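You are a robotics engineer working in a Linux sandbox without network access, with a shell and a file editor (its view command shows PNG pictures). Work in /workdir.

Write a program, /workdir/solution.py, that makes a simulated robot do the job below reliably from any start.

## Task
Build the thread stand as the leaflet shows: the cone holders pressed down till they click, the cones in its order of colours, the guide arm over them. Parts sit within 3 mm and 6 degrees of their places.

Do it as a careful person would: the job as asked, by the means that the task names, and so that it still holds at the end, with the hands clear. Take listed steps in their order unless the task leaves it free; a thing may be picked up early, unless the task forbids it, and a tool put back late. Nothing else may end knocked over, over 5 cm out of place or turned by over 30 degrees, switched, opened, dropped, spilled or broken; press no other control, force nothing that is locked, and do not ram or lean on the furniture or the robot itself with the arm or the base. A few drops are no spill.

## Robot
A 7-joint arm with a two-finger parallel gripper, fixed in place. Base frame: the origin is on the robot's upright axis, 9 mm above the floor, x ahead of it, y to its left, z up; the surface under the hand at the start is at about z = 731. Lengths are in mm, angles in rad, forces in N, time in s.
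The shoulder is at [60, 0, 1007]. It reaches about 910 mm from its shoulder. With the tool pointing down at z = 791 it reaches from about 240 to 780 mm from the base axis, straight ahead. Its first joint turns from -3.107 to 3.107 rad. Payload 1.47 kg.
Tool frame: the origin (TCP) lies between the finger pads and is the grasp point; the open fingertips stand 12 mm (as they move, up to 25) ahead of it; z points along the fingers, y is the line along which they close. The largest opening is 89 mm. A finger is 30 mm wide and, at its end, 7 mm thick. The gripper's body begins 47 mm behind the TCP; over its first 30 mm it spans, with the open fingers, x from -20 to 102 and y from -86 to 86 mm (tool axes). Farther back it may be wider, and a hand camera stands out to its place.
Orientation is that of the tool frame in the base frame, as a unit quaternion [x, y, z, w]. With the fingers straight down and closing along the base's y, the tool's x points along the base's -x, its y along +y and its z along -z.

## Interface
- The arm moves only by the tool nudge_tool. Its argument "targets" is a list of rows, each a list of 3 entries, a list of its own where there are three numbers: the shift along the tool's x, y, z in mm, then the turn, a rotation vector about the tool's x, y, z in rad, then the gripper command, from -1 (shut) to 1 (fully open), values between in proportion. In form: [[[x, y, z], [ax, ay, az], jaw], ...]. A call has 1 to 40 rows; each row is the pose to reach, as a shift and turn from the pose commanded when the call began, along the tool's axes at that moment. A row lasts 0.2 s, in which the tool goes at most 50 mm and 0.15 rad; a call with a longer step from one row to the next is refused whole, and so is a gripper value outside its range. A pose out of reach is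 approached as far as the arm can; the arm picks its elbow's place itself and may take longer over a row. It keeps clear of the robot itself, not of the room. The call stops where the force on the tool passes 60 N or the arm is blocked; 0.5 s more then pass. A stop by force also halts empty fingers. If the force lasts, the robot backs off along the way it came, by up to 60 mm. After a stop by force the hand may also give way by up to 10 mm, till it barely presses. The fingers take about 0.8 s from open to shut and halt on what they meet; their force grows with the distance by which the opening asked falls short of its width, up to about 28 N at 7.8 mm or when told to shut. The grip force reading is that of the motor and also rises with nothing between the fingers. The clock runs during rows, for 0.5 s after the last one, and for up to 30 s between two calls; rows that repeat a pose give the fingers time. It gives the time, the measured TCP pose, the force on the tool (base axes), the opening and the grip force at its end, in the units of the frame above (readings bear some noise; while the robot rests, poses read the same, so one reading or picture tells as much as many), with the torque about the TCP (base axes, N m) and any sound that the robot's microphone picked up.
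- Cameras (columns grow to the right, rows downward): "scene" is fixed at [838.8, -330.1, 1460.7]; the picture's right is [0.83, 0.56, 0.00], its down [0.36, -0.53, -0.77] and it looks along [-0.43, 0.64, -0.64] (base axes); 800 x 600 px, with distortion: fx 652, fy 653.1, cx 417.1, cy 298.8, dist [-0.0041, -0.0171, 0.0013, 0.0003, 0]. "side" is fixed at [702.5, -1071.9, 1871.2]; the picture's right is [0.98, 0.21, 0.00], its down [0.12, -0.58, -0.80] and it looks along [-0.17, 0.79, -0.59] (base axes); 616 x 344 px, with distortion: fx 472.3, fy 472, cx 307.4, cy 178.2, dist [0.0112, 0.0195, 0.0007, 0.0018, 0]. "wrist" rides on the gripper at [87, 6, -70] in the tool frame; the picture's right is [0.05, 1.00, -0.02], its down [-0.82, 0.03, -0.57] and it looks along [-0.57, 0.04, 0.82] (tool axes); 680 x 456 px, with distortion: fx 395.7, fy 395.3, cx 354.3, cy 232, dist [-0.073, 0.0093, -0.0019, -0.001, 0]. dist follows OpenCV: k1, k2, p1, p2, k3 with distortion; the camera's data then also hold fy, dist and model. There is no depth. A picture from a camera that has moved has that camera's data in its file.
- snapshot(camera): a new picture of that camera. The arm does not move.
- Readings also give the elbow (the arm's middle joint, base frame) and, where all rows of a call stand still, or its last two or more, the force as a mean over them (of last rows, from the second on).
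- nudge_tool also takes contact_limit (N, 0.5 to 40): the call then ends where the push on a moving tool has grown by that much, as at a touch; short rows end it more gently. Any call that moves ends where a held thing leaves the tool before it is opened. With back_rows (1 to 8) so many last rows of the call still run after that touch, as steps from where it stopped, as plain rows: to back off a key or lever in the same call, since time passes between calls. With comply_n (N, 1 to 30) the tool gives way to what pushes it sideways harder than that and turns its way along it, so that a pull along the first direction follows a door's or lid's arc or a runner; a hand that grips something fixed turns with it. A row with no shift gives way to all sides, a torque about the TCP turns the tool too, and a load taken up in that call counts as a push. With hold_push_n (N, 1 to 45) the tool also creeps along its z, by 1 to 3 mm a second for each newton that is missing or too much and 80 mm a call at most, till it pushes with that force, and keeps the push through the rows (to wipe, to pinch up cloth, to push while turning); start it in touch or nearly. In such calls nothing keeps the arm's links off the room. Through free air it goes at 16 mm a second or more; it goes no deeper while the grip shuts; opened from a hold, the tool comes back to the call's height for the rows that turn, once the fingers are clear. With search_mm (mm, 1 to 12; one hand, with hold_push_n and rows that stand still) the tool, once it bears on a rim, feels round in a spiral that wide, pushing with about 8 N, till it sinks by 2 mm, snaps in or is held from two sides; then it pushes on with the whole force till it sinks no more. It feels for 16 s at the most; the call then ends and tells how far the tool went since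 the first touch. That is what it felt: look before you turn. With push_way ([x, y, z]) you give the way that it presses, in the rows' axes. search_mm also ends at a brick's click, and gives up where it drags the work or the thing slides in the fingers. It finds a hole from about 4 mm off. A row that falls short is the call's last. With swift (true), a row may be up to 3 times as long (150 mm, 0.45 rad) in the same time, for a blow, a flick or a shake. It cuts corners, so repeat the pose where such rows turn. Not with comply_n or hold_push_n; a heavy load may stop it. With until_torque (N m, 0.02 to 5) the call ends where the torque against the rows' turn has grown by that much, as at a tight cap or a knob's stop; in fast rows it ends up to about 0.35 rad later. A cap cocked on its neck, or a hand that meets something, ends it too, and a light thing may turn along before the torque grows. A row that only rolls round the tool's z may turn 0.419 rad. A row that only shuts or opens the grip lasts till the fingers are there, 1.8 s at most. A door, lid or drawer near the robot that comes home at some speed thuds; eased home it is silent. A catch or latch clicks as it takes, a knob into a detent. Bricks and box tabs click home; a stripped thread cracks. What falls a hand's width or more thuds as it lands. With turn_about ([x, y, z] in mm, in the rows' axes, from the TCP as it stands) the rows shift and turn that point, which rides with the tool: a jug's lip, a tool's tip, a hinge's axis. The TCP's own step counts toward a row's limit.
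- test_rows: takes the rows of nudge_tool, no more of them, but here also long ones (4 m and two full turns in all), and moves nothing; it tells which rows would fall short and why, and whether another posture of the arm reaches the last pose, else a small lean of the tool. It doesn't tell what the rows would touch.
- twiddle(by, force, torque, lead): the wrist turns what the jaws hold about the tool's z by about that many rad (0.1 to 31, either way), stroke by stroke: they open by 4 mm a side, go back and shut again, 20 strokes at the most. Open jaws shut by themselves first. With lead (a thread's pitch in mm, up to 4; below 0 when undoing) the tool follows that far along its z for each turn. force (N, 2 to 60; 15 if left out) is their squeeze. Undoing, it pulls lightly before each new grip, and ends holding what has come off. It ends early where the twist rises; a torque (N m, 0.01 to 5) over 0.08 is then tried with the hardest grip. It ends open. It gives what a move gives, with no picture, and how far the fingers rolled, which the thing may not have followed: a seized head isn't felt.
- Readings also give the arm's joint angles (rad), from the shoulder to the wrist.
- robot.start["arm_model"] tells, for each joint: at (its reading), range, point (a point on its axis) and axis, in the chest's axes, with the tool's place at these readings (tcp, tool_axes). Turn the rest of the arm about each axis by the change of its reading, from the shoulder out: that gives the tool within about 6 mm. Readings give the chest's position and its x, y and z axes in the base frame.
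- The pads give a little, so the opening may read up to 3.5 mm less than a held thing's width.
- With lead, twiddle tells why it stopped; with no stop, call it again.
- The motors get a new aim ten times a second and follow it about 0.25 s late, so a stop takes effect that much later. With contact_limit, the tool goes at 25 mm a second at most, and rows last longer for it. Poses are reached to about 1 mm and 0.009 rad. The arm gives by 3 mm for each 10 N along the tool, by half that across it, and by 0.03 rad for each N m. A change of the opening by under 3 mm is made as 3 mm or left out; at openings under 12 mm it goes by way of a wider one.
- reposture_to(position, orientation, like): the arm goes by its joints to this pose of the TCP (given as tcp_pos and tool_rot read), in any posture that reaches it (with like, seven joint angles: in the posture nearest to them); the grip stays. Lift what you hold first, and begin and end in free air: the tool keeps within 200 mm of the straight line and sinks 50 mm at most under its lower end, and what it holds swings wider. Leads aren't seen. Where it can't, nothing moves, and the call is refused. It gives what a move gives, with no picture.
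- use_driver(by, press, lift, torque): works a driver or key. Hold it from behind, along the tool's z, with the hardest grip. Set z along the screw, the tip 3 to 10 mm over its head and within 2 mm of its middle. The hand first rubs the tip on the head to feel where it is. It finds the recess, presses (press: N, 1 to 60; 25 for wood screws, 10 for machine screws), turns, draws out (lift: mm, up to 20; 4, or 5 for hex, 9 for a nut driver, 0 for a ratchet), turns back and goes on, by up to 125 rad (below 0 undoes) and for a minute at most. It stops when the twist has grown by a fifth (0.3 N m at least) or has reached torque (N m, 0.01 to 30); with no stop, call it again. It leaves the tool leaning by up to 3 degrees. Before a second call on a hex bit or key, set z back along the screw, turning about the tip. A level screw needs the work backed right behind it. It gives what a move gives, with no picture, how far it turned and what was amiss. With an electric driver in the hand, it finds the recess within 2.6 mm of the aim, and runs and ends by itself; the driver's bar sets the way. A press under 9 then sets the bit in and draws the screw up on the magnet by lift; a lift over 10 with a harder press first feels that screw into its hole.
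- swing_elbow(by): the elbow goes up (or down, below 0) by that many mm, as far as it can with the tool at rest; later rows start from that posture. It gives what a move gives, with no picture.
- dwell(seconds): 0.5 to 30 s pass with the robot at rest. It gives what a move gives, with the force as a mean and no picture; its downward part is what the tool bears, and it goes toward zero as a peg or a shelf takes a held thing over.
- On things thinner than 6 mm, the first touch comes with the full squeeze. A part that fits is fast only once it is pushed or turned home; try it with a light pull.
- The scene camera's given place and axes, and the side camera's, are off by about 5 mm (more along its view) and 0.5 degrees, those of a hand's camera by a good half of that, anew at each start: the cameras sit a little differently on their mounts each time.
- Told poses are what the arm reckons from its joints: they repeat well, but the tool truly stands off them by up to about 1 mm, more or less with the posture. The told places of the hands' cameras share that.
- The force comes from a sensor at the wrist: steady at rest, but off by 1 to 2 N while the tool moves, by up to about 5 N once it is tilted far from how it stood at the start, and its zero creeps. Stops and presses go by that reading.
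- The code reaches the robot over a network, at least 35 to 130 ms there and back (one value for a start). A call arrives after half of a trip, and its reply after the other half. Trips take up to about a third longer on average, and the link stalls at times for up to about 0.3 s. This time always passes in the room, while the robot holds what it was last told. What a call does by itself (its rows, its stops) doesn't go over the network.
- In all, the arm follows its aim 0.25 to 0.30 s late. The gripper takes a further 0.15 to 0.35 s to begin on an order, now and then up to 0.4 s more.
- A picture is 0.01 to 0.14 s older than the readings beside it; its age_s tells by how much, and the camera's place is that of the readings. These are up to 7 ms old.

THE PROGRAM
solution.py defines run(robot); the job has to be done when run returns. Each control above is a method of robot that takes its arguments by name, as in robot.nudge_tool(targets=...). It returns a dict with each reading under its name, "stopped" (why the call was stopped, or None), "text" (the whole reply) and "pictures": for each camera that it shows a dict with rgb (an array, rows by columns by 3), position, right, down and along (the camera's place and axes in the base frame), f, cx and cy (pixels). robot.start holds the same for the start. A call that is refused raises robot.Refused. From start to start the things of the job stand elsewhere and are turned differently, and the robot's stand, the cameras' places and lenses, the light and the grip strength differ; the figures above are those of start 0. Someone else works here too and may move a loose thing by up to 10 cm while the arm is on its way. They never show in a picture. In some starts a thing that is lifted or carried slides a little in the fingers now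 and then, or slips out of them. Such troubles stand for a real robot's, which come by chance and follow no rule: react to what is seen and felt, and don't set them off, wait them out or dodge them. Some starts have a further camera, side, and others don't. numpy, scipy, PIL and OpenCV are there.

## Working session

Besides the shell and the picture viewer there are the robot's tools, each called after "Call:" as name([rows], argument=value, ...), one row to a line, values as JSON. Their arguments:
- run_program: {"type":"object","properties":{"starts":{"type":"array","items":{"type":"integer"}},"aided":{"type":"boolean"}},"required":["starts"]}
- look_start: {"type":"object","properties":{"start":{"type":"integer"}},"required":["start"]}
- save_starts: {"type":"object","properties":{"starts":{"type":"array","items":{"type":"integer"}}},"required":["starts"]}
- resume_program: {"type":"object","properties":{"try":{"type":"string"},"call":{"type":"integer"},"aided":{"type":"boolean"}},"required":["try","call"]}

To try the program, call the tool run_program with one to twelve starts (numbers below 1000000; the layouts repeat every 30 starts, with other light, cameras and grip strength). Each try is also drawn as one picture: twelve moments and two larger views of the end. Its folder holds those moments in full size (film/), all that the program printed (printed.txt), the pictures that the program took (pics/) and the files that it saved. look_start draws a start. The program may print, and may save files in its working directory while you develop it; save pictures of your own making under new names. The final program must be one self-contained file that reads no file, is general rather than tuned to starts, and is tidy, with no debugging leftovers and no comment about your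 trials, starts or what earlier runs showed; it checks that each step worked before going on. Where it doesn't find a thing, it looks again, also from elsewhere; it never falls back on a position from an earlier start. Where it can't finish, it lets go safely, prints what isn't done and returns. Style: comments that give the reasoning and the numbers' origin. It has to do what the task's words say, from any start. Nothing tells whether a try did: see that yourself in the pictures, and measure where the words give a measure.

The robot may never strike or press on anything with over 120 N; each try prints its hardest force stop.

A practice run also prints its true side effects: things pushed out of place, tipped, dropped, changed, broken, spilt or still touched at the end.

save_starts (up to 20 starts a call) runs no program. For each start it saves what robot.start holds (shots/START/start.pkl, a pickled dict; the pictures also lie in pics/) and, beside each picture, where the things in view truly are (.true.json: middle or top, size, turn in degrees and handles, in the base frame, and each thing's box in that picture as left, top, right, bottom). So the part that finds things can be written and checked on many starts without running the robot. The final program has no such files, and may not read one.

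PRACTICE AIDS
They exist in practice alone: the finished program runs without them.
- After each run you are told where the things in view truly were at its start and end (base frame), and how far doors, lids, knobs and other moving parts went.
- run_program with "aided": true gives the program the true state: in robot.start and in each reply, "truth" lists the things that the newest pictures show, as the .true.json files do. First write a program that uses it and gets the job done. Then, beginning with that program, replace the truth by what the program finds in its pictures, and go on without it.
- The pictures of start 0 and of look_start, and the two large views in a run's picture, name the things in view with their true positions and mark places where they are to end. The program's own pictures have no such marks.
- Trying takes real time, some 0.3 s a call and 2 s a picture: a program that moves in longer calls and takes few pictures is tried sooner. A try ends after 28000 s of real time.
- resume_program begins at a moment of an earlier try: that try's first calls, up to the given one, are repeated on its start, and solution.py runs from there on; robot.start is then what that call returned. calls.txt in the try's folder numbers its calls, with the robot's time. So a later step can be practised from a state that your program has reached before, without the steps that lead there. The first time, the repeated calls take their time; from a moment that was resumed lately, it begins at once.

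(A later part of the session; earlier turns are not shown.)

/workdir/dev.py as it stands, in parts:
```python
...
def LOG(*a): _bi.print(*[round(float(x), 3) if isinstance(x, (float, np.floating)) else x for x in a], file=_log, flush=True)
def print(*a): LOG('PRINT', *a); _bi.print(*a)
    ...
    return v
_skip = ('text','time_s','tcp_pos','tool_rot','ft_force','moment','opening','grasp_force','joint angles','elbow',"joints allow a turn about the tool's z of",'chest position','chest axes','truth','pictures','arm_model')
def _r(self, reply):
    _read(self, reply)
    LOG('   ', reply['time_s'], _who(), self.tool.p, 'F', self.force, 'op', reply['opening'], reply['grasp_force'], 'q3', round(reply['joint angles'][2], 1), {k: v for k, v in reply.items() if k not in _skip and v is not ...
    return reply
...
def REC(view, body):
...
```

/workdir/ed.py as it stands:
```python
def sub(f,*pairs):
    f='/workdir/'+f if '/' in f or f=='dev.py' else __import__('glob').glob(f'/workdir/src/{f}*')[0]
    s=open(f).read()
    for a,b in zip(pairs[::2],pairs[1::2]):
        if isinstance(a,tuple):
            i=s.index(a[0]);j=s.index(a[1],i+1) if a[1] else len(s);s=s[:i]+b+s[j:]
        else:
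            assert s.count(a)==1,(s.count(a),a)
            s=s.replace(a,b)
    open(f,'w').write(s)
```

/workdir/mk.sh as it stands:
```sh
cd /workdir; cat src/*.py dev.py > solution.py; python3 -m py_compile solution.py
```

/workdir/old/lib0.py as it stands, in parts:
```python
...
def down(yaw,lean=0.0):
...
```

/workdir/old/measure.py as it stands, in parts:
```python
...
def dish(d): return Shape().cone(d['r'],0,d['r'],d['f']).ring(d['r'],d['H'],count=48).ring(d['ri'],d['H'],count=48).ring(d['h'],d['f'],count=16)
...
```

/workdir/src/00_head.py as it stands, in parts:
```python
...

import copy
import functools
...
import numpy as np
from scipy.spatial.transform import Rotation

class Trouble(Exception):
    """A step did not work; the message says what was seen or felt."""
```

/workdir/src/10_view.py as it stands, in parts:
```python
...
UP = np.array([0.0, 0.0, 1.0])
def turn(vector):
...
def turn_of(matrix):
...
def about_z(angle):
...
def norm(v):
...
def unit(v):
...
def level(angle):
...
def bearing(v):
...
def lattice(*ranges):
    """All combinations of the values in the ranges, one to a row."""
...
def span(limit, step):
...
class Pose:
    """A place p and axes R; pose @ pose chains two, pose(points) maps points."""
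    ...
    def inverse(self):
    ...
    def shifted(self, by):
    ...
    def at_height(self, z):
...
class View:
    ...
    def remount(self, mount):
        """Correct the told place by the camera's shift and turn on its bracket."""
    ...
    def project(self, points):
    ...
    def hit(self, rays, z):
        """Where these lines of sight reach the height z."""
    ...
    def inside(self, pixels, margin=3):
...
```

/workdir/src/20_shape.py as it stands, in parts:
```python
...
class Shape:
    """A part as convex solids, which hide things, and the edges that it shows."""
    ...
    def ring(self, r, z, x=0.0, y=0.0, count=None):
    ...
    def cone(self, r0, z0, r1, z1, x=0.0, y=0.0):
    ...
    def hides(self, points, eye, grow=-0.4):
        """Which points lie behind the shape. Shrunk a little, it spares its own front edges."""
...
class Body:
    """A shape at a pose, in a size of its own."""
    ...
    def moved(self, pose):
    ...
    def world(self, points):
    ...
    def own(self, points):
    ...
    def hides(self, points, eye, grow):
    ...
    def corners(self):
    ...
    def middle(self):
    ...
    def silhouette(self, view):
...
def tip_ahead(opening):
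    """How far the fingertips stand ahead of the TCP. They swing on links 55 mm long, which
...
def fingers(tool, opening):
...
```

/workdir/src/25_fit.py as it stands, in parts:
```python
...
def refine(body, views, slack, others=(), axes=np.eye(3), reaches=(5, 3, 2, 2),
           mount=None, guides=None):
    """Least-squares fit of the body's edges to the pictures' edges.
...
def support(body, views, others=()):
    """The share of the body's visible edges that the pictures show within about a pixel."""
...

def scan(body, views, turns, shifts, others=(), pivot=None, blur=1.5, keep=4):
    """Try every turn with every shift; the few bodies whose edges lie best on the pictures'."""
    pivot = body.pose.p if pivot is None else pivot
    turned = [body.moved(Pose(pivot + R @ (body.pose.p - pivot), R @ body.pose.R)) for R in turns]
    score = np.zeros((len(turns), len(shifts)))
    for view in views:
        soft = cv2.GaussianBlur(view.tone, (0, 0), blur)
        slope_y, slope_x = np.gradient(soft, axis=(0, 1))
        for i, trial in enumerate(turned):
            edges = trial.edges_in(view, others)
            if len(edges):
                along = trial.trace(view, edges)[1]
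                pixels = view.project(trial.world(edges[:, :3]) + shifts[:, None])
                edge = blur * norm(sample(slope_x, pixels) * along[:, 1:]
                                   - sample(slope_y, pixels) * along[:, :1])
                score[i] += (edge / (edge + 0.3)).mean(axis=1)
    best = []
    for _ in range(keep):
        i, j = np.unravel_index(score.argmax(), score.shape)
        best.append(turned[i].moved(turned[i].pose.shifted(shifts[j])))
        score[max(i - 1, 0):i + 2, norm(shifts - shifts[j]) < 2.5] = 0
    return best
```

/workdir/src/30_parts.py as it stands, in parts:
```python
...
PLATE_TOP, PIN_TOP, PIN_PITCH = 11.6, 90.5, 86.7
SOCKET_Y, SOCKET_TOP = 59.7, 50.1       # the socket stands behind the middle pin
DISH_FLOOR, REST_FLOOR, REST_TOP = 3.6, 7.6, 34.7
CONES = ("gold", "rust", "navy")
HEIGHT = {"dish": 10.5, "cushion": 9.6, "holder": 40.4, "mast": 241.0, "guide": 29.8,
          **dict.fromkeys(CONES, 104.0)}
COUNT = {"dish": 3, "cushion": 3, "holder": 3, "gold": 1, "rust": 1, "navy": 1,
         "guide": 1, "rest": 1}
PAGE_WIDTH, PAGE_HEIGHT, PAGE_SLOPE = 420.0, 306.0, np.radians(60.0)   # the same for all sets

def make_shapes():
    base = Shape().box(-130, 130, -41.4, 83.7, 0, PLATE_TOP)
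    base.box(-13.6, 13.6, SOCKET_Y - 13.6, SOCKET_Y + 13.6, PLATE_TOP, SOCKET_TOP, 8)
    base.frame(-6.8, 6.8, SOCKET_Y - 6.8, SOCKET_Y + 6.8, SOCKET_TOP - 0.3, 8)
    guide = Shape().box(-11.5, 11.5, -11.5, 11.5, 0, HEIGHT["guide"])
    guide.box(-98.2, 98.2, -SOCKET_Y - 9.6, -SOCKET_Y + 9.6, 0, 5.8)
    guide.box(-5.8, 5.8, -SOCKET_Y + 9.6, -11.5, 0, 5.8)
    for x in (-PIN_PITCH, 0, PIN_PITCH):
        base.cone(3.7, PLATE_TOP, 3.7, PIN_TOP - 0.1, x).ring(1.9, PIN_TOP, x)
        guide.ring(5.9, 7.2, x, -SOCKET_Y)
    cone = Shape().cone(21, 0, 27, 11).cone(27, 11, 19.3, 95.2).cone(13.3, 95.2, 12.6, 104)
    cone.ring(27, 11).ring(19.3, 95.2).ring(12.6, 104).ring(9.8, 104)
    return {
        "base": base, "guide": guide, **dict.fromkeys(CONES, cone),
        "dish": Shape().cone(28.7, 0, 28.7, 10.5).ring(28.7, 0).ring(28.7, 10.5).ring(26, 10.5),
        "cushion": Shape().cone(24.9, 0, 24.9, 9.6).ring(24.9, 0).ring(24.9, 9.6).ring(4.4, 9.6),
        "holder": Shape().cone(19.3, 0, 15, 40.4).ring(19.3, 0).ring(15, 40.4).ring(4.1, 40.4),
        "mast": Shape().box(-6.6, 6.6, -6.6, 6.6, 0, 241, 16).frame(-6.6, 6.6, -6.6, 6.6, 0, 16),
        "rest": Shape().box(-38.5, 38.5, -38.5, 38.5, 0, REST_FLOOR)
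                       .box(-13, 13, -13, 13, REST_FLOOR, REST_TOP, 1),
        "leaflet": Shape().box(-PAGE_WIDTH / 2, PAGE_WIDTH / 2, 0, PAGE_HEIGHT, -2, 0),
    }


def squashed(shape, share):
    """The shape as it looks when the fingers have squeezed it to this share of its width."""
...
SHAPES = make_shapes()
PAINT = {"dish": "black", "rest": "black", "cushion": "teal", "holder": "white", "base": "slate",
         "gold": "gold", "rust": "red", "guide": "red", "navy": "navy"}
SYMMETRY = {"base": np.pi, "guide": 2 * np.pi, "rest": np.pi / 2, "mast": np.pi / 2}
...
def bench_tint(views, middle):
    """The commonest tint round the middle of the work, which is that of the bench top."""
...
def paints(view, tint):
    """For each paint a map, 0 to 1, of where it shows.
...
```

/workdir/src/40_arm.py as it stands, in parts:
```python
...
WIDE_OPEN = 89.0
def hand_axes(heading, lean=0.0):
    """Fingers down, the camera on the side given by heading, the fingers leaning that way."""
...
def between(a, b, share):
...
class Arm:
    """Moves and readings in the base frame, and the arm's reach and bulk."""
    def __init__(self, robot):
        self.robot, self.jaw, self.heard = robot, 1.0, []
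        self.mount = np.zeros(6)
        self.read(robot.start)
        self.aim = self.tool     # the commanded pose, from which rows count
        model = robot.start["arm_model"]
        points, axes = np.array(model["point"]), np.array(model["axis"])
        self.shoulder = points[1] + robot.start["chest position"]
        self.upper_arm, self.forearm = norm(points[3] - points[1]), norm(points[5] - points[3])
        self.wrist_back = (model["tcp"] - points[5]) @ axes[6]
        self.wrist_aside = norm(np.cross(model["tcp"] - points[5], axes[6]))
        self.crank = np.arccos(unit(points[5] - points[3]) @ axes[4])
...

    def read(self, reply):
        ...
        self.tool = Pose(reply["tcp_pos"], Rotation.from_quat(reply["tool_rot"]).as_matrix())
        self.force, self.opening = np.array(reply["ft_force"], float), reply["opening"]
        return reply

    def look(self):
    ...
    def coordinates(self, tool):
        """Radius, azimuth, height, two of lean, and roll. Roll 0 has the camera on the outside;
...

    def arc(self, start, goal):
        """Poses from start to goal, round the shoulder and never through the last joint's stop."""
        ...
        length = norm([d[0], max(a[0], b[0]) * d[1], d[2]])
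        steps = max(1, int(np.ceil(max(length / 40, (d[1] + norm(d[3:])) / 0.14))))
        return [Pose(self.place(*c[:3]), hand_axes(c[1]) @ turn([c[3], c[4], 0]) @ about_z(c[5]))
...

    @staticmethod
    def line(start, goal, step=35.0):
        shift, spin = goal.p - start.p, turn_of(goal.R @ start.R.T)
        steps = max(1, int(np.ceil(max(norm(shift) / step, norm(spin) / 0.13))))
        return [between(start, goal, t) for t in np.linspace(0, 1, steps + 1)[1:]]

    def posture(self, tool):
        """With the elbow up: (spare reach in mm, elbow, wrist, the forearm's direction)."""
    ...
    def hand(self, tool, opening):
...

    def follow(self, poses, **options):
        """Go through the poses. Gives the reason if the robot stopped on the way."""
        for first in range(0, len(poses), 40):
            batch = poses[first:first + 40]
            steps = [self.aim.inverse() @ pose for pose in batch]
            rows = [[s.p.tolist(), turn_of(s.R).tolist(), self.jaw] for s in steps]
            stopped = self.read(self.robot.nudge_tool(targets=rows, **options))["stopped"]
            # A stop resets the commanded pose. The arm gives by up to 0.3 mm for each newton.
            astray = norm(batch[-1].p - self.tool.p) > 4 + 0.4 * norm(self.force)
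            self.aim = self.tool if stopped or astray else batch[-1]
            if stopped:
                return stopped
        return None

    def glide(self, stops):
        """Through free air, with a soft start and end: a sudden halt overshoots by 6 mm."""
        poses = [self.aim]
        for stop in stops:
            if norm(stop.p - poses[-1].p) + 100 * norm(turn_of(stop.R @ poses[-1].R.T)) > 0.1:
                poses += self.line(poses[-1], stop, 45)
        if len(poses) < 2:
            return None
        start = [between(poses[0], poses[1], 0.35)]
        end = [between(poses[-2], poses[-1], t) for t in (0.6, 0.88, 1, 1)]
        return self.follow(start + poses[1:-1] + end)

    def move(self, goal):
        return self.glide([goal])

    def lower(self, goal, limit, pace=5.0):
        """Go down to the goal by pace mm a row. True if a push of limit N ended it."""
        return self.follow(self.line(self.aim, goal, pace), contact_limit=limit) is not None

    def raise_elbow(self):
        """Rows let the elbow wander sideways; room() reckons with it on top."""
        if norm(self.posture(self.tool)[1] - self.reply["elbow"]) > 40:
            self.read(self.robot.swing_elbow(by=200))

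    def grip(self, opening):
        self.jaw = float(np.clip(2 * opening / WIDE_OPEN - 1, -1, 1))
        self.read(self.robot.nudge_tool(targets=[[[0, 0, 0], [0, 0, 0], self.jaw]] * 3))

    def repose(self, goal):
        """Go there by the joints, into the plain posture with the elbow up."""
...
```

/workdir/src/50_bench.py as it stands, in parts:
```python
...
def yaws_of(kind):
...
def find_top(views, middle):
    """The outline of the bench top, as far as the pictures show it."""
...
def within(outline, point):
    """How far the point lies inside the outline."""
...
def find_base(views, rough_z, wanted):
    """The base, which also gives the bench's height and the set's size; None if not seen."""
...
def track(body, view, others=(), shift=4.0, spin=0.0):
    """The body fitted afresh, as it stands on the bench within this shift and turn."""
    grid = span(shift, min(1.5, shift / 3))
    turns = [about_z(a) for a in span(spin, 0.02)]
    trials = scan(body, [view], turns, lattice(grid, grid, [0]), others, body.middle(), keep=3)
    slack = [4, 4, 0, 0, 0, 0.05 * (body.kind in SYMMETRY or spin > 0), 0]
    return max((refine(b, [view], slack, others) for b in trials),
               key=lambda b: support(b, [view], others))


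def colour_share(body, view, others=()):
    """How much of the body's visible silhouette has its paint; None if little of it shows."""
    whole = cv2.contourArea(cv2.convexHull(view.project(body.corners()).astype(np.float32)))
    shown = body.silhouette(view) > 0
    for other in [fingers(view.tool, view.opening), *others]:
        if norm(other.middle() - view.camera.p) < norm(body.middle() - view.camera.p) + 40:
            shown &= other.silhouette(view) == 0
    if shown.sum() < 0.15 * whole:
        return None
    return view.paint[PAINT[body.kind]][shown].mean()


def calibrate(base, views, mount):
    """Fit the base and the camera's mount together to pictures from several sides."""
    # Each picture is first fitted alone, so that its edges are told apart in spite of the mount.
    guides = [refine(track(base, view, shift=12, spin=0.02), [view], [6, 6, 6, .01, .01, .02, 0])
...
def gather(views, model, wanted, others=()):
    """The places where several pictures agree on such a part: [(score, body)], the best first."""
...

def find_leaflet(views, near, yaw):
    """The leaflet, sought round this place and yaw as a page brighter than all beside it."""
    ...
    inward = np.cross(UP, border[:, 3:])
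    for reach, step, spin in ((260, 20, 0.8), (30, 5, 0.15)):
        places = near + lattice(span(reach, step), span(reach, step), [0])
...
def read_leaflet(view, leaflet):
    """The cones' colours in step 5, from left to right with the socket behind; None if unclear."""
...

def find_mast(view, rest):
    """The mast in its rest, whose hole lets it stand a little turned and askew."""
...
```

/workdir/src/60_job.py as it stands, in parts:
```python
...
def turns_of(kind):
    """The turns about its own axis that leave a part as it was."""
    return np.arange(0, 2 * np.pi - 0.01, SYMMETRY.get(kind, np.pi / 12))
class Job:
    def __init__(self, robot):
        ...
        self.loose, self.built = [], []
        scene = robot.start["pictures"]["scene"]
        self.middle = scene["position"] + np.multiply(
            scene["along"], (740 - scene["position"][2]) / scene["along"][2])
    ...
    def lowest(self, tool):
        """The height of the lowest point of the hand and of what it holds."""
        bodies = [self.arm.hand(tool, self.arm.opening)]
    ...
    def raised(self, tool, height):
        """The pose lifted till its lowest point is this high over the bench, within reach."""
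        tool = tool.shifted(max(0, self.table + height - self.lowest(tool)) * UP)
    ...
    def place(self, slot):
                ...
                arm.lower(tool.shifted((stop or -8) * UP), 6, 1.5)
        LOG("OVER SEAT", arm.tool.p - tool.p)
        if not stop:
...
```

View /workdir/runs/010_start0/film.png

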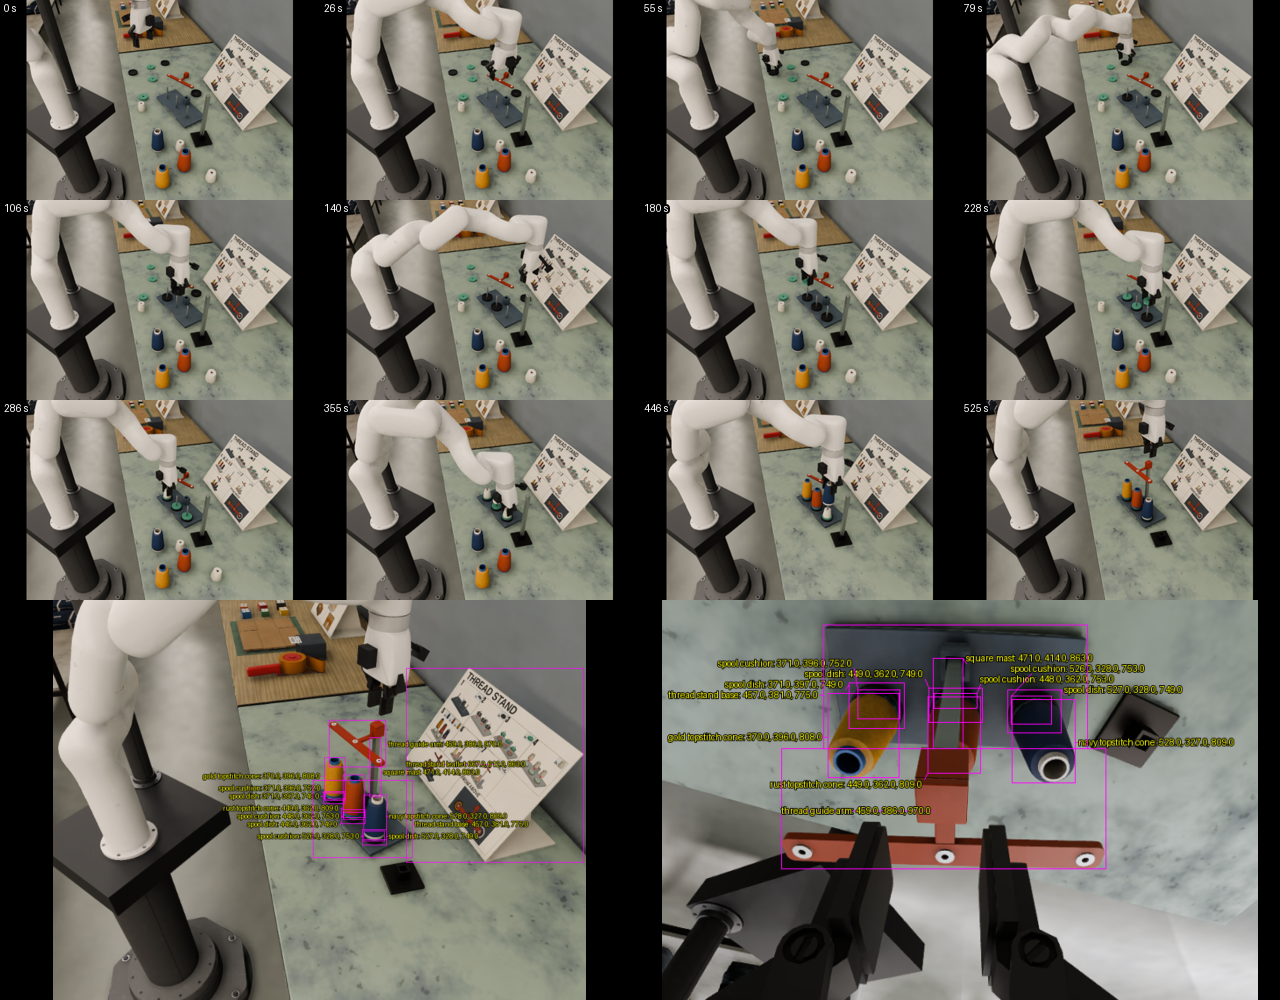

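```bash
cd /workdir && python3 - <<'E'
from ed import sub
sub('40',
'''        self.aim = self.tool     # the commanded pose, from which rows count
''','''        # Rows count from the commanded pose, which is reckoned from so many readings.
        self.aim, self.readings = self.tool, 1
''',
'self.robot, self.jaw, self.heard = robot, 1.0, []','self.robot, self.jaw, self.heard = robot, 1.0, ""',
'''reply["opening"]
''','''reply["opening"]
        self.heard += str(reply.get("heard") or "")
''',
('    def follow(self','    def raise_elbow'),'''    def follow(self, poses, **options):
        """Go through the poses. Gives the reason if the robot stopped on the way."""
        for first in range(0, len(poses), 40):
            batch = poses[first:first + 40]
            steps = [self.aim.inverse() @ pose for pose in batch]
            rows = [[s.p.tolist(), turn_of(s.R).tolist(), self.jaw] for s in steps]
            stopped = self.read(self.robot.nudge_tool(targets=rows, **options))["stopped"]
            self.aim = self.tool if stopped else batch[-1]
            if stopped or norm(self.aim.p - self.tool.p) > 2:
                self.readings = 0
            if stopped and "left the tool" in stopped:
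                raise Lost("it slipped out of the fingers")
            if stopped:
                return stopped
        return None

    def glide(self, stops, step=45.0):
        """Through free air, with a soft start and end, as a sudden halt overshoots."""
        poses = [self.aim]
        for stop in stops:
            if norm(stop.p - poses[-1].p) + 100 * norm(turn_of(stop.R @ poses[-1].R.T)) > 0.1:
                poses += self.line(poses[-1], stop, step)
        if len(poses) < 2:
            return
        start = [between(poses[0], poses[1], 0.35)]
        end = [between(poses[-2], poses[-1], t) for t in (0.6, 0.88, 1, 1)]
        stopped = self.follow(start + poses[1:-1] + end)
        if stopped:
            raise Trouble(f"the arm was {stopped}")
        # Each move misses by its own half millimetre; their mean tells the commanded pose.
        self.readings += 1
        self.aim = between(self.aim, self.tool, 1 / min(self.readings, 6))

    def shift(self, by, step=30.0):
        self.glide([self.aim.shifted(by)], step)

    def lower(self, goal, limit, pace=5.0):
        """Go down to the goal by pace mm a row. True if a push of limit N ended it."""
        stopped = self.follow(self.line(self.aim, goal, pace), contact_limit=limit)
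        if stopped and "row's line" in stopped:
            self.aim = goal.at_height(self.tool.p[2])
        return stopped is not None

''',
'''        self.aim = self.tool

''','''        self.aim, self.readings = self.tool, 1

''',
('    def grip(self','    def repose'),'''    def set_opening(self, opening):
        """The opening that the next rows ask for."""
        self.jaw = float(np.clip(2 * opening / WIDE_OPEN - 1, -1, 1))

    def grip(self, opening):
        self.set_opening(opening)
        self.read(self.robot.nudge_tool(targets=[[[0, 0, 0], [0, 0, 0], self.jaw]] * 3))

''',
'def arc(self, start, goal):','def arc(self, start, goal, step):',
'length / 40, (d[1] + norm(d[3:])) / 0.14','length / step, (d[1] + norm(d[3:])) / 0.13',
'def line(start, goal, step=35.0):','def line(start, goal, step):',
'norm(spin) / 0.13','norm(spin) / 0.14')
sub('00','''seen or felt."""
''','''seen or felt."""


class Lost(Trouble):
    """The fingers no longer hold their part."""
''')
sub('30',
'''    return {
        "base": base,''','''    dish = Shape().cone(28.7, 0, 28.7, 10.5).ring(28.7, 0).ring(28.7, 10.5).ring(26, 10.5)
    dish.ring(4.3, 0).ring(4.3, DISH_FLOOR)
    dish.solids = Shape().cone(28.7, 0, 28.7, DISH_FLOOR).solids    # one can look into it
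    return {
        "dish": dish, "base": base,''',
('''        "dish": Shape()''','''        "cushion": Shape'''),'',
'REST_TOP = 3.6,','REST_TOP = 4.3,')
sub('50',
('def colour_share','def calibrate'),'''def colour_share(body, view, others=()):
    """How much of the body's visible silhouette has its paint; None if little of it shows."""
    if view.inside(view.project(body.corners())).mean() < 0.4:
        return None
    whole = body.silhouette(view) > 0
    shown = whole & (fingers(view.tool, view.opening).silhouette(view) == 0)
    for other in others:
        if other.hides(body.corners(), view.camera.p, -1.0).any():
            shown &= other.silhouette(view) == 0
    if shown.sum() <= 0.4 * whole.sum():
        return None
    return view.paint[PAINT[body.kind]][shown].mean()


''',
('def find_mast',None),'''def find_mast(view, mast, others, spin):
    """The mast in a hole, which lets it stand a little askew, and turned by up to spin."""
    turns = [turn([a, b, 0]) @ about_z(c)
             for a, b, c in lattice(span(0.024, 0.008), span(0.024, 0.008), span(spin, 0.075))]
    others = in_the_way(mast, [view], others)
    trials = scan(mast, [view], turns, lattice(span(2, 1), span(2, 1), [0]), others, keep=8)
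    return best_of([refine(b, [view], [1, 1, 1, 0.02, 0.02, 0.1, 0], others) for b in trials],
                   [view], others)


def ways_of_lying(kind):
    """How a part that fell may come to rest: upright, on its side, or upside down."""
    if kind == "guide":
        # Upside down it rests on its cap and on its bar, which makes 22 degrees.
        return [np.eye(3), turn([np.pi - 0.39, 0, 0])]
    # The taper tips a lying cone or holder by 6 degrees.
    tilts = {"cushion": [0], "dish": [0, np.pi], "rest": [0]}.get(kind, [0, np.pi / 2 + 0.1, np.pi])
    return [turn([0, tilt, 0]) for tilt in tilts]


def laid(body, z):
    """The body moved up or down till its lowest point is at this height."""
    return body.moved(body.pose.shifted((z - body.corners()[:, 2].min()) * UP))


def fit_level(body, views, others):
    """The body fitted to the edges as it lies, by shifting and turning it on the bench."""
    spin = 0.15 * (body.kind in SYMMETRY or np.sin(body.pose.tilt) > 0.1)
    trials = scan(body, views, [about_z(a) for a in span(spin, 0.05)],
                  lattice(span(10, 2), span(10, 2), [0]), others, body.middle(), keep=3)
    return best_of([refine(b, views, [4, 4, 0, 0, 0, spin, 0], others) for b in trials],
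                   views, others)


def fit_propped(body, views, others):
    """The body fitted where it rests on other things: tilted, and nearer to the first camera."""
    sight = unit(views[0].camera.p - body.middle())
    shifts = lattice(span(9, 3), span(9, 3), np.arange(0, 45, 4)) @ [[1, 0, 0], [0, 1, 0], sight]
    axes = body.pose.R if body.kind not in SYMMETRY else np.eye(3)
    turns = [turn(axes @ [a, b, 0]) for a, b in lattice(span(0.72, 0.18), span(0.72, 0.18))]
    trials = scan(body, views, turns, shifts, others, body.middle(), blur=2.0, keep=6)
    return best_of([refine(b, views, [4, 4, 4, 0.15, 0.15, 0.15, 0], others) for b in trials],
                   views, others)


def find_anew(views, model, wanted, others):
    """A part that was moved or fell, however it lies; None if the pictures don't show it."""
    hits = []
    for R, view in itertools.product(ways_of_lying(model.kind), views):
        lying = laid(model.moved(Pose(R=R)), model.pose.p[2])
        yaws = yaws_of("guide" if np.sin(lying.pose.tilt) > 0.1 else model.kind)
        hits += [(score, body, view) for score, body in spot(view, lying, yaws, wanted, others)[:2]]
    hits.sort(key=lambda hit: -hit[0])
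    best, merit = None, 0.4
    # Lying level is the likelier, so a propped fit has to be clearly the better one.
    for fit, count, handicap in ((fit_level, 8, 0.0), (fit_propped, 3, 0.06)):
        for _, body, view in hits[:count] if merit < 0.72 else ():
            near = in_the_way(body, views, others)
            body = fit(body, [view] + [v for v in views if v is not view], near)
            LOG("   anew", fit.__name__, _, body.middle(), body.pose.tilt, support(body, views, near))
            if support(body, views, near) - handicap > merit:
                best, merit = body, support(body, views, near) - handicap
    return best


''',
'''    return max((refine(b, [view], slack, others) for b in trials),
               key=lambda b: support(b, [view], others))''','''    return best_of([refine(b, [view], slack, others) for b in trials], [view], others)''',
'''    grid = span(shift, min(1.5, shift / 3))
''','''    grid, others = span(shift, min(1.5, shift / 3)), in_the_way(body, [view], others)
''')
sub('25','def scan(','''def best_of(trials, views, others=()):
    return max(trials, key=lambda body: support(body, views, others))


def in_the_way(body, views, others):
    """Those of the others that may hide the body, or would if it stood 20 mm off."""
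    points = body.world(np.vstack(body.shape.skin))[::3]
    return [o for o in others if any(o.hides(points, v.camera.p, 20.0).any() for v in views)]


def scan(''')
E
rm src/60_job.py
cat > src/60_scene.py <<'E'
class Scene:
    """What is known of the bench: the stand, the loose parts, and the part in the hand."""

    def __init__(self, top, base):
        self.top, self.base, self.leaflet = top, base, None
        self.loose = []
        self.built = []      # posed in the stand's frame
        self.held = None     # posed in the tool's frame

    @property
    def floor(self):
        return self.base.pose.p[2]

    def model(self, kind):
        return Body(kind, Pose([0, 0, self.floor]), self.base.scale)

    def bodies(self, *but):
        built = [b.moved(self.base.pose @ b.pose) for b in self.built if b not in but]
        return [b for b in (self.base, self.leaflet, *self.loose, *built) if b and b not in but]

    def obstacles(self, *but):
        return np.vstack([b.world(np.vstack(b.shape.skin)) for b in self.bodies(*but)])

    def on_bench(self, point):
        return within(self.top, point) > -10

    def of_kind(self, kind):
        return [b for b in self.loose if b.kind == kind]

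    def lacking(self, kind):
        return COUNT[kind] - sum(b.kind == kind for b in (*self.loose, *self.built, self.held) if b)

    def replace(self, old, new):
        self.loose[self.loose.index(old)] = new
        return new

    def stands(self, part):
        """Whether the part stands upright, on the bench or, the mast, in its rest."""
        return part.pose.tilt < 0.06 and part.pose.p[2] < self.floor + 2 + 10 * (part.kind == "mast")

    def mast_in_rest(self):
        rest = self.of_kind("rest")[0]
        return Body("mast", Pose(rest.world([0, 0, REST_FLOOR]), rest.pose.R), rest.scale)

    def take_stock(self, views):
        """Find the upright parts that lack. Of two kinds with one paint the larger comes first."""
        for kind in filter(self.lacking, ("gold", "rust", "guide", "rest", "navy", "cushion",
                                          "dish", "holder")):
            hits = gather(views, self.model(kind), self.on_bench, self.bodies())
            LOG("STOCK", kind, [(round(s, 2), b.pose.p[:2].round().tolist()) for s, b in hits[:self.lacking(kind) + 2]])
            self.loose += [body for score, body in hits[:self.lacking(kind)] if score > 0.45]
            if kind == "rest" and self.of_kind("rest") and self.lacking("mast"):
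                self.loose.append(self.mast_in_rest())

    def forget_gone(self, views):
        """Forget the parts whose place these pictures show to be empty, and give them."""
        gone = []
        for part in self.loose:
            shares = [colour_share(part, view, self.bodies(part))
                      for view in views if part.kind in PAINT]
            if any(s is not None and s < 0.6 for s in shares): LOG("   share", part.kind, shares)
            if max((s for s in shares if s is not None), default=1) < 0.25:
                gone.append(part)
        if any(b.kind == "rest" for b in gone):
            gone += filter(self.stands, self.of_kind("mast"))
        self.loose = [b for b in self.loose if b not in gone]
        return gone

    def sight(self, part, view, shift):
        """Measure the part afresh near its known place; forget it if it is no longer there."""
        others = in_the_way(part, [view], self.bodies(part))
        if part.kind == "mast" and self.stands(part) and shift > 4:
            self.sight(self.of_kind("rest")[0], view, shift)
            seen = find_mast(view, self.mast_in_rest(), self.bodies(part), 0.3)
        elif part.kind == "mast":
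            seen = refine(part, [view], [1, 1, 0.5, 0.01, 0.01, 0.05, 0], others)
        elif self.stands(part):
            seen = track(part, view, others, shift, 0.12 * (part.kind in SYMMETRY))
        else:
            seen = refine(track(part, view, others, shift, 0.12), [view],
                          [2, 2, 1, 0.03, 0.03, 0.05, 0], others)
        share = colour_share(seen, view, others) if part.kind in PAINT else None
        LOG("SIGHT", part.kind, seen.pose.p, seen.pose.p - part.pose.p, "yaw", np.degrees(seen.pose.yaw), "tilt", seen.pose.tilt, "sup", support(seen, [view], others), "col", share); REC(view, seen)
        if support(seen, [view], others) < 0.35 or share is not None and share < 0.25:
            self.loose.remove(part)
            raise Trouble(f"the picture no longer shows the {NAME[part.kind]} where it was")
        return self.replace(part, seen)

    def sight_held(self, view):
        """Measure how the part sits in the fingers, where it may have slid and swung."""
        body, axes = self.held.moved(view.tool @ self.held.pose), view.tool.R
        if body.kind == "cushion":
            body.shape = squashed(SHAPES["cushion"], view.opening / grip_width(body))
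        shifts = lattice(span(12, 1.5), [0], span(15, 1.5)) @ axes.T
        turns = [turn(a * axes[:, 1]) for a in span(0.36, 0.02 if body.kind == "mast" else 0.06)]
        trials = [body] + scan(body, [view], turns, shifts, pivot=grip_point(body), blur=2.0)
        slack = [3, 1, 3, 0.02, 0.1, 0.02 * (body.kind in SYMMETRY), 0]
        seen = best_of([refine(b, [view], slack, axes=axes, reaches=(8, 5, 3, 2)) for b in trials],
                       [view])
        pose = view.tool.inverse() @ seen.pose; LOG("HELD", pose.p, pose.p - self.held.pose.p, np.degrees(turn_of(pose.R @ self.held.pose.R.T)), support(seen, [view])); REC(view, seen)
        if support(seen, [view]) < 0.3:
            raise Trouble("the picture doesn't show it sitting in the fingers as it was taken")
        self.held = seen.moved(view.tool.inverse() @ seen.pose)
        return seen

    def sight_stand(self, view, *in_front):
        """Measure the base afresh, and the lean of the mast if it is in its socket."""
        others = [*in_front, *self.bodies(self.base)]
        base = track(self.base, view, others, 3)
        LOG("BASE", base.pose.p - self.base.pose.p, np.degrees(base.pose.yaw - self.base.pose.yaw), support(base, [view], others)); REC(view, base)
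        if support(base, [view], others) < 0.4:
            raise Trouble("the picture no longer shows the base where it was")
        self.base = base
        if self.built and self.built[-1].kind == "mast":
            mast = self.built.pop()
            seen = find_mast(view, mast.moved(self.seat("mast", 0)), [*in_front, *self.bodies()], 0)
            LOG("MAST top", base.own(seen.world([0, 0, 241])), support(seen, [view], in_front)); REC(view, seen)
            self.built.append(seen.moved(base.pose.inverse() @ seen.pose))

    def seat(self, kind, slot):
        """The pose that the part is to end in; slot counts the pins from -1 to 1."""
        if kind == "guide":
            mast = next(b for b in self.built if b.kind == "mast")
            place = mast.world([0, 0, HEIGHT["mast"] - CAP_DEPTH])
        else:
            place = self.base.scale * np.array([slot * PIN_PITCH, SOCKET_Y * (kind == "mast"),
                                                SEAT[kind]])
        return self.base.pose @ Pose(place)

    def stroke(self, kind):
        """How far the part slides from where it first meets its pin or hole to its seat."""
        mouth = SOCKET_TOP if kind == "mast" else PIN_TOP
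        return self.base.scale * (CAP_DEPTH if kind == "guide" else mouth - SEAT[kind])

    def height_over_seat(self, kind, slot, view):
        """How far above its seat the picture shows the part; None if it isn't on its way there."""
        part = Body(kind, self.seat(kind, slot), self.base.scale)
        # What it encloses or rests on does not hide it, but a dish's rim hides a cushion's foot.
        others = in_the_way(part, [view], self.bodies())
        heights = np.arange(-4, self.stroke(kind), 1.0)
        trials = scan(part, [view], [np.eye(3)], np.outer(heights, UP), others)
        seen = best_of([refine(b, [view], [0.4, 0.4, 3, 0.015, 0.015, 0.02 * (kind in SYMMETRY), 0],
                               others, reaches=(3, 2, 2)) for b in trials + [part]], [view], others)
        share = colour_share(seen, view) if kind in PAINT else None
        LOG("PLACED", kind, seen.pose.p - part.pose.p, np.degrees(seen.pose.tilt), support(seen, [view], others), share); REC(view, seen)
        if support(seen, [view], others) < 0.35 or share is not None and share < 0.3:
            return None
        return seen.pose.p[2] - part.pose.p[2]


E
cat > src/70_plan.py <<'E'
# ---------------------------------------------------------------- planning

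# For each part: the height at which it is held, its width there, and how far below that point
# the fingers reach. Tall parts are held above their centre of mass, so that they hang straight.
GRIP = {"dish": (5.2, 57.4, 4.0), "cushion": (4.8, 49.8, 3.3), "holder": (25.0, 34.6, 9.0),
        "guide": (19.0, 23.0, 11.0), "mast": (220.0, 13.2, 16.0),
        **dict.fromkeys(CONES, (72.0, 44.7, 12.0))}
# Leaning outwards gives the reach for far parts; past -0.55 the camera would touch the bench.
LEANS = (0.0, 0.15, -0.15, 0.3, -0.3, 0.45, -0.45, -0.55, 0.6, 0.75, 0.9, 1.0, 1.1)
OVER_ALL = 135.0    # 20 mm above the tallest cones, wherever someone may have put them


def grip_point(part):
    return part.world([0, 0, GRIP[part.kind][0]])


def grip_width(part):
    return GRIP[part.kind][1] * part.scale


def spins_of(kind):
    """The turns about its own axis that leave a part as it was."""
    return [about_z(a) for a in np.arange(0, 6.28, SYMMETRY.get(kind, np.pi / 12))]


class Planner:
    """Chooses grasps, ways of setting down and routes that the arm can reach and has room for."""

    def __init__(self, arm, scene):
        self.arm, self.scene = arm, scene

    def lowest(self, tool):
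        """The height of the lowest point of the hand and of what it holds."""
        bodies, held = [self.arm.hand(tool, 30)], self.scene.held
        if held:
            bodies.append(held.moved(tool @ held.pose))
        return min(b.corners()[:, 2].min() for b in bodies)

    def raised(self, tool, height):
        """The pose lifted till its lowest point is this high over the bench, within reach."""
        tool = tool.shifted(max(0, self.scene.floor + height - self.lowest(tool)) * UP)
        while self.arm.posture(tool)[0] < 5 and self.arm.radius(tool.p) > 300:
            tool = tool.shifted(-5 * level(self.arm.azimuth(tool.p)))
        return tool

    def route(self, goal, least_height, step):
        """Up, round and down, at the lowest height at which the way is clear by 30 mm."""
        arm, scene, points = self.arm, self.scene, self.scene.obstacles()

        def room(tool):
            return arm.room(tool, arm.opening if scene.held else WIDE_OPEN, points, scene.floor,
                            scene.held)

        routes = []
        for height in np.arange(least_height, 380, 25):
            a, b = self.raised(arm.aim, height), self.raised(goal, height)
            across = [a] + [self.raised(tool, height) for tool in arm.arc(a, b, 0.9 * step)]
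            routes.append((min(map(room, across)), across + [goal]))
            if routes[-1][0] > min(30, max(room(goal) - 2, 15)):
                break
        LOG("ROUTE", height, max(r[0] for r in routes))
        return max(routes, key=lambda route: route[0])[1]

    def headings(self, part):
        """The sides from which level fingers close on the part squarely."""
        if np.sin(part.pose.tilt) > 0.1:
            return bearing(part.pose.R[:, 2]) + np.array([0, np.pi])
        if part.kind in SYMMETRY:
            return part.pose.yaw + np.arange(4) * np.pi / 2
        return self.arm.azimuth(part.pose.p) + np.arange(24) * np.pi / 12

    def grasp_pose(self, part, heading, lean):
        """The tool's pose with the grip point well inside the pads' lowest corner."""
        point, R, side = grip_point(part), hand_axes(heading, lean), 1 if lean >= 0 else -1
        depth = min(GRIP[part.kind][2] * part.scale, point[2] - self.scene.floor - 1.2)
        inset = min(15.0, 0.3 * depth / max(np.tan(abs(lean)), 1e-3))
        corner = point - depth * UP - side * inset * level(heading)
        return Pose(corner - R @ [-15.0 * side, 0, tip_ahead(grip_width(part))], R)

    @staticmethod
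    def in_hand(part, tool):
        """The part in the tool's frame, once the fingers have centred and squared it."""
        pose = tool.inverse() @ part.pose
        if part.kind != "guide":
            axis = unit(pose.R[:, 2] * [1, 0, 1])
            pose.R = np.column_stack([np.cross([0, -1, 0], axis), [0, -1, 0], axis])
        pose.p[1] = 0
        return part.moved(pose)

    def grasp(self, part, goals):
        """(cost, tool) of the best grasp from which the part can be put at one of the goals."""
        arm, points = self.arm, self.scene.obstacles(part)
        opening, options = min(grip_width(part) + 18, WIDE_OPEN), []
        for lean, heading in itertools.product(LEANS, self.headings(part)):
            tool = self.grasp_pose(part, heading, lean)
            options.append((6 * abs(lean) + 0.5 * abs(arm.coordinates(tool)[5]), tool))
        best = None
        for cost, tool in sorted(options, key=lambda option: option[0]):
            if best and cost > best[0]:
                break
            if arm.reaches(tool) and arm.reaches(tool.shifted(50 * UP)):
                # What the part lies on is below the fingertips, and no obstacle.
                above = points[points[:, 2] > self.lowest(tool) - 0.5]
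                room = arm.room(tool, opening, above, self.scene.floor)
                cost += 0.3 * max(0, 15 - room)
                if room > 2 and not (best and cost > best[0]) and self.setting(
                        self.in_hand(part, tool), goals, points):
                    best = cost, tool
        return best

    def setting(self, held, goals, points):
        """(tool, drop) for the first goal that the held part can be put at. Flat parts may be let
        go some way up their pin, which is longer than the fingers."""
        arm, opening = self.arm, grip_width(held) + 12
        for goal in goals:
            tool = goal @ held.pose.inverse()
            if tool.R[2, 2] < 0.05 and arm.reaches(tool) and arm.reaches(tool.shifted(100 * UP)):
                on_pin = HEIGHT[held.kind] < 20 and goal.tilt < 0.01 and (
                    goal.p[2] > self.scene.floor + 5)
                for drop in range(0, 40 if on_pin else 1, 3):
                    if arm.room(tool.shifted(drop * UP), opening, points, self.scene.floor) > 4:
                        return tool, drop
        return None

    def seat_goals(self, kind, slot):
        """The part's seat in all its turns; first those with the camera behind the stand."""
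        seat = self.scene.seat(kind, slot)
        return [seat @ Pose(R=R) for R in sorted(spins_of(kind), key=lambda R: -R[0, 0])]

    def free_spots(self, part, count=3):
        """Roomy places on the bench, in easy reach and near the part."""
        arm, scene = self.arm, self.scene
        spots = np.array([arm.place(r, arm.azimuth(scene.base.pose.p) + a, scene.floor)
                          for r, a in lattice(np.arange(380, 660, 30), span(1.3, 0.05))])
        free = cKDTree(scene.obstacles(part)[:, :2]).query(spots[:, :2])[0]
        free = np.minimum(free, [within(scene.top, spot) - 20 for spot in spots])
        need = norm((part.corners() - part.middle())[:, :2]).max() + 15
        merit = np.minimum(free, need + 70) - 0.1 * norm(spots - part.middle()) - 1e3 * (free < need)
        chosen = []
        for _ in range(count):
            chosen.append(spots[merit.argmax()])
            merit[norm(spots - chosen[-1]) < 100] -= 500
        return chosen

    def bench_goals(self, part, turns):
        """The part at the free spots, in each of these turns from the robot's point of view."""
        goals = []
        for spot, R in itertools.product(self.free_spots(part), turns):
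            body = part.moved(Pose(R=about_z(self.arm.azimuth(spot)) @ R))
            goals.append(laid(body.moved(body.pose.shifted(spot - body.middle())), spot[2]).pose)
        return goals

    def stopovers(self, part):
        """Lists of goals on the bench for a part that can't go straight to its seat, the most
        useful first."""
        spins = sorted(spins_of("dish"), key=lambda R: -R[0, 0])
        if part.kind == "guide":
            yield self.bench_goals(part, [R @ about_z(-np.pi / 2) for R in spins])
        elif part.kind != "mast":
            yield self.bench_goals(part, spins)
        if part.kind == "dish":
            # Set on its edge 18 degrees past upright, it falls right side up.
            yield self.bench_goals(part, [R @ turn([0, a, 0]) for R in spins for a in (1.25, -1.25)])
        elif HEIGHT[part.kind] > 35:
            # Lying with its top to the robot, it can be taken with a strong lean.
            yield self.bench_goals(part, [about_z(a) @ turn([0, -np.pi / 2, 0]) @ about_z(b)
                                          for a in (0, 0.5, -0.5, 1, -1) for b in (0, np.pi)])


E
cat > src/80_job.py <<'E'
# ---------------------------------------------------------------- the job

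class Job:
    def __init__(self, robot):
        self.arm, self.scene = Arm(robot), None
        # The scene camera is aimed at the work; the task gives the bench's height to about 1 cm.
        camera = robot.start["pictures"]["scene"]
        eye, along = np.array(camera["position"]), np.array(camera["along"])
        self.middle = eye + along * (740 - eye[2]) / along[2]

    # ---- looking

    def look(self):
        view = self.arm.look()
        view.paint = paints(view, self.tint)
        return view

    def travel(self, goal, least_height=OVER_ALL):
        # A load goes slower, so that it isn't thrown far should it slip.
        step = 28.0 if self.scene.held else 45.0
        self.arm.glide(self.plan.route(goal, least_height, step), step)
        self.arm.raise_elbow()

    def rise(self):
        """Up to where the joints may swing the hand freely, well above the mast."""
        if self.scene:
            self.travel(self.plan.raised(self.arm.aim, 370))
        else:
            self.arm.shift(max(0, self.middle[2] + 390 - self.arm.aim.p[2]) * UP)

    def overview(self, round_=0):
        """Five pictures that cover the bench; each round takes them from other places."""
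        arm, views = self.arm, []
        self.rise()
        for offset in np.linspace(-0.9, 0.9, 5):
            azimuth = arm.azimuth(self.middle) + offset + (0, 0.22, -0.22)[round_ % 3]
            radius = 420 + 100 * offset ** 2 + (0, 90, -50)[round_ % 3]
            # A lean of 0.55 rad points the camera nearly straight down.
            arm.repose(Pose(arm.place(radius, azimuth, self.middle[2] + 540),
                            hand_axes(azimuth, 0.55)))
            views.append(arm.look())
        self.tint = bench_tint(views, self.middle)
        for view in views:
            view.paint = paints(view, self.tint)
        return views

    def survey(self):
        """Find the base, the leaflet and the parts, and calibrate the camera on the base."""
        views = []
        for round_ in range(3):
            views += self.overview(round_)
            top = find_top(views, self.middle)
            base = find_base(views, self.middle[2], lambda point: within(top, point) > 0)
            if base is None:
                continue
            self.scene = scene = Scene(top, base)
            self.plan = Planner(self.arm, scene)
            scene.leaflet = find_leaflet(views, base.pose([0, 260, 0]), base.pose.yaw)
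            scene.take_stock(views)
            if scene.leaflet and not any(map(scene.lacking, COUNT)):
                break
        if not self.scene or not self.scene.leaflet or self.scene.lacking("mast"):
            raise Trouble("the pictures don't show the base, the leaflet and the mast")
        close = []
        for spin, lean, height in ((0, 0.45, 230), (1.5, 0.15, 200), (0, 0, 160), (-1.5, 0.15, 200),
                                   (1.0, 0.3, 300), (-1.0, 0.3, 300)):
            goal = Pose(scene.base.pose([0, 20, height]),
                        hand_axes(scene.base.pose.yaw + np.pi / 2 + spin, lean))
            room = self.arm.room(goal, WIDE_OPEN, scene.obstacles(), scene.floor)
            if len(close) < 4 and self.arm.reaches(goal) and room > 25:
                self.travel(goal)
                close.append(self.look())
        scene.base = calibrate(scene.base, close, self.arm.mount)
        LOG("CALIB", scene.base.pose.p, scene.base.scale, np.array([support(scene.base, [v]) for v in close]), self.arm.mount)
        for view in views:
            view.remount(self.arm.mount)
        scene.loose = []
        scene.take_stock(views)
        [REC(v, b) for v in views for b in scene.bodies()]

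    def read_order(self):
        """The cones' order on the leaflet, which has to read the same from two places."""
        leaflet, readings = self.scene.leaflet, []
        heading = leaflet.pose.yaw + np.pi / 2
        for aside, back, height in ((0, 250, 400), (-90, 220, 370), (-150, 200, 340),
                                    (60, 280, 420), (-60, 180, 330)):
            place = leaflet.pose([aside, 0, 0]) - back * level(heading) + height * UP
            self.travel(self.plan.raised(Pose(place, hand_axes(heading, 1.1)), 0))
            view = self.look()
            page = find_leaflet([view], leaflet.pose.p, leaflet.pose.yaw, coarse=False) or leaflet
            readings.append(read_leaflet(view, page))
            LOG("ORDER", readings[-1]); REC(view, page)
            if readings[-1] and readings.count(readings[-1]) == 2:
                return readings[-1]
        if sum(r is not None for r in readings) == 1:
            return next(filter(None, readings))
        raise Trouble("the cones' order can't be read from the leaflet")

    def look_round(self, point, round_=0):
        """Look at the place from two sides, and find anew all that lacks."""
        arm, scene, views = self.arm, self.scene, []
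        radius = np.clip(arm.radius(point) - 30, 330, 680)
        for side in (-1, 1):
            aside, out = (90 * side, 0) if round_ % 2 == 0 else (0, 80 * side)
            azimuth = arm.azimuth(point) + aside / radius
            goal = Pose(arm.place(radius + out, azimuth, scene.floor + 330),
                        hand_axes(azimuth, 0.5 - out / 400))
            while arm.room(goal, WIDE_OPEN, scene.obstacles(), scene.floor) < 30:
                goal = goal.shifted(20 * UP)
            self.travel(self.plan.raised(goal, 0))
            views.append(self.look())
        self.update(views)

    def update(self, views):
        scene = self.scene
        scene.forget_gone(views)
        for kind in filter(scene.lacking, PAINT.keys() & COUNT.keys()):
            part = find_anew(views, scene.model(kind), scene.on_bench, scene.bodies())
            LOG("ANEW", kind, part and (part.middle(), part.pose.tilt)); [REC(v, part) for v in views]
            scene.loose += [part] if part else []
        if scene.lacking("mast") and scene.of_kind("rest"):
            scene.loose.append(scene.mast_in_rest())

    def seek(self, kind, point):
        """Look for a part round this place, then all over the bench."""
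        for round_ in range(2):
            self.look_round(point, round_)
            if not self.scene.lacking(kind):
                return
            self.update(self.overview(round_))
            if not self.scene.lacking(kind):
                return

    # ---- taking and letting go

    def choose(self, kind, slot):
        """The part that is best to take, its goals, and whether they are its seat."""
        parts, goals = self.scene.of_kind(kind), self.plan.seat_goals(kind, slot)
        costs = [(self.plan.grasp(part, goals) or [np.inf])[0] for part in parts]
        if min(costs, default=np.inf) < np.inf:
            return parts[int(np.argmin(costs))], goals, True
        for part in parts:
            for goals in self.plan.stopovers(part):
                if self.plan.grasp(part, goals):
                    return part, goals, False
        raise Trouble("it lies where the hand can't take it" if parts else "no picture shows it")

    def pick(self, part, goals):
        """Look at the part from above and again between the fingers, then take it."""
        arm, scene, plan = self.arm, self.scene, self.plan
        top = part.corners()[:, 2].max() - scene.floor
        self.travel(plan.raised(plan.grasp(part, goals)[1], max(OVER_ALL, top + 45)))
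        view = self.look()
        part = scene.sight(part, view, 9)
        if scene.forget_gone([view]):
            raise Trouble("the picture shows that something near it has moved")
        grasp = plan.grasp(part, goals)
        if not grasp:
            raise Trouble("there is no room for the hand")
        tool, width = grasp[1], grip_width(part)
        LOG("GRASP", part.kind, arm.coordinates(tool), grasp[0])
        arm.set_opening(width + 18)
        self.travel(plan.raised(tool, top + 15), top + 15)
        if arm.lower(tool, 6) and arm.tool.p[2] > tool.p[2] + 2:
            raise Trouble("the fingers met something on their way down")
        view = self.look()
        part = scene.sight(part, view, 4)
        scene.loose.remove(part)
        if scene.stands(part) and part.kind != "mast":
            # Its apparent size here, at a known height, later tells how far it has slid.
            part = refine(part, [view], [2, 2, 0, 0, 0, 0.03 * (part.kind in SYMMETRY), 0.02])
        # Foam is squeezed by 8 mm, about 6 N: more would pinch its hole shut on the pin.
        arm.grip(width - 8 if part.kind == "cushion" else 0)
        LOG("GRIP", width, arm.opening)
        if not -9 < arm.opening - width < 6 or arm.reply["grasp_force"] < 1.5:
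            raise Lost(f"the fingers closed to {arm.opening:.0f} mm, not on its {width:.0f} mm")
        scene.held = plan.in_hand(part, view.tool)

    def let_go(self, clear):
        """Open a little, as neighbours stand close, and rise till the hand is this high."""
        arm = self.arm
        arm.grip(grip_width(self.scene.held) + 12)
        self.scene.held = None
        arm.glide([arm.aim.shifted(20 * UP), self.plan.raised(arm.aim.shifted(20 * UP), clear)], 30)
        arm.set_opening(WIDE_OPEN)

    def aim_at(self, goals):
        setting = self.plan.setting(self.scene.held, goals, self.scene.obstacles())
        if not setting:
            raise Trouble("as it sits in the fingers, the hand has no room to put it down")
        return setting

    def set_down(self, goals):
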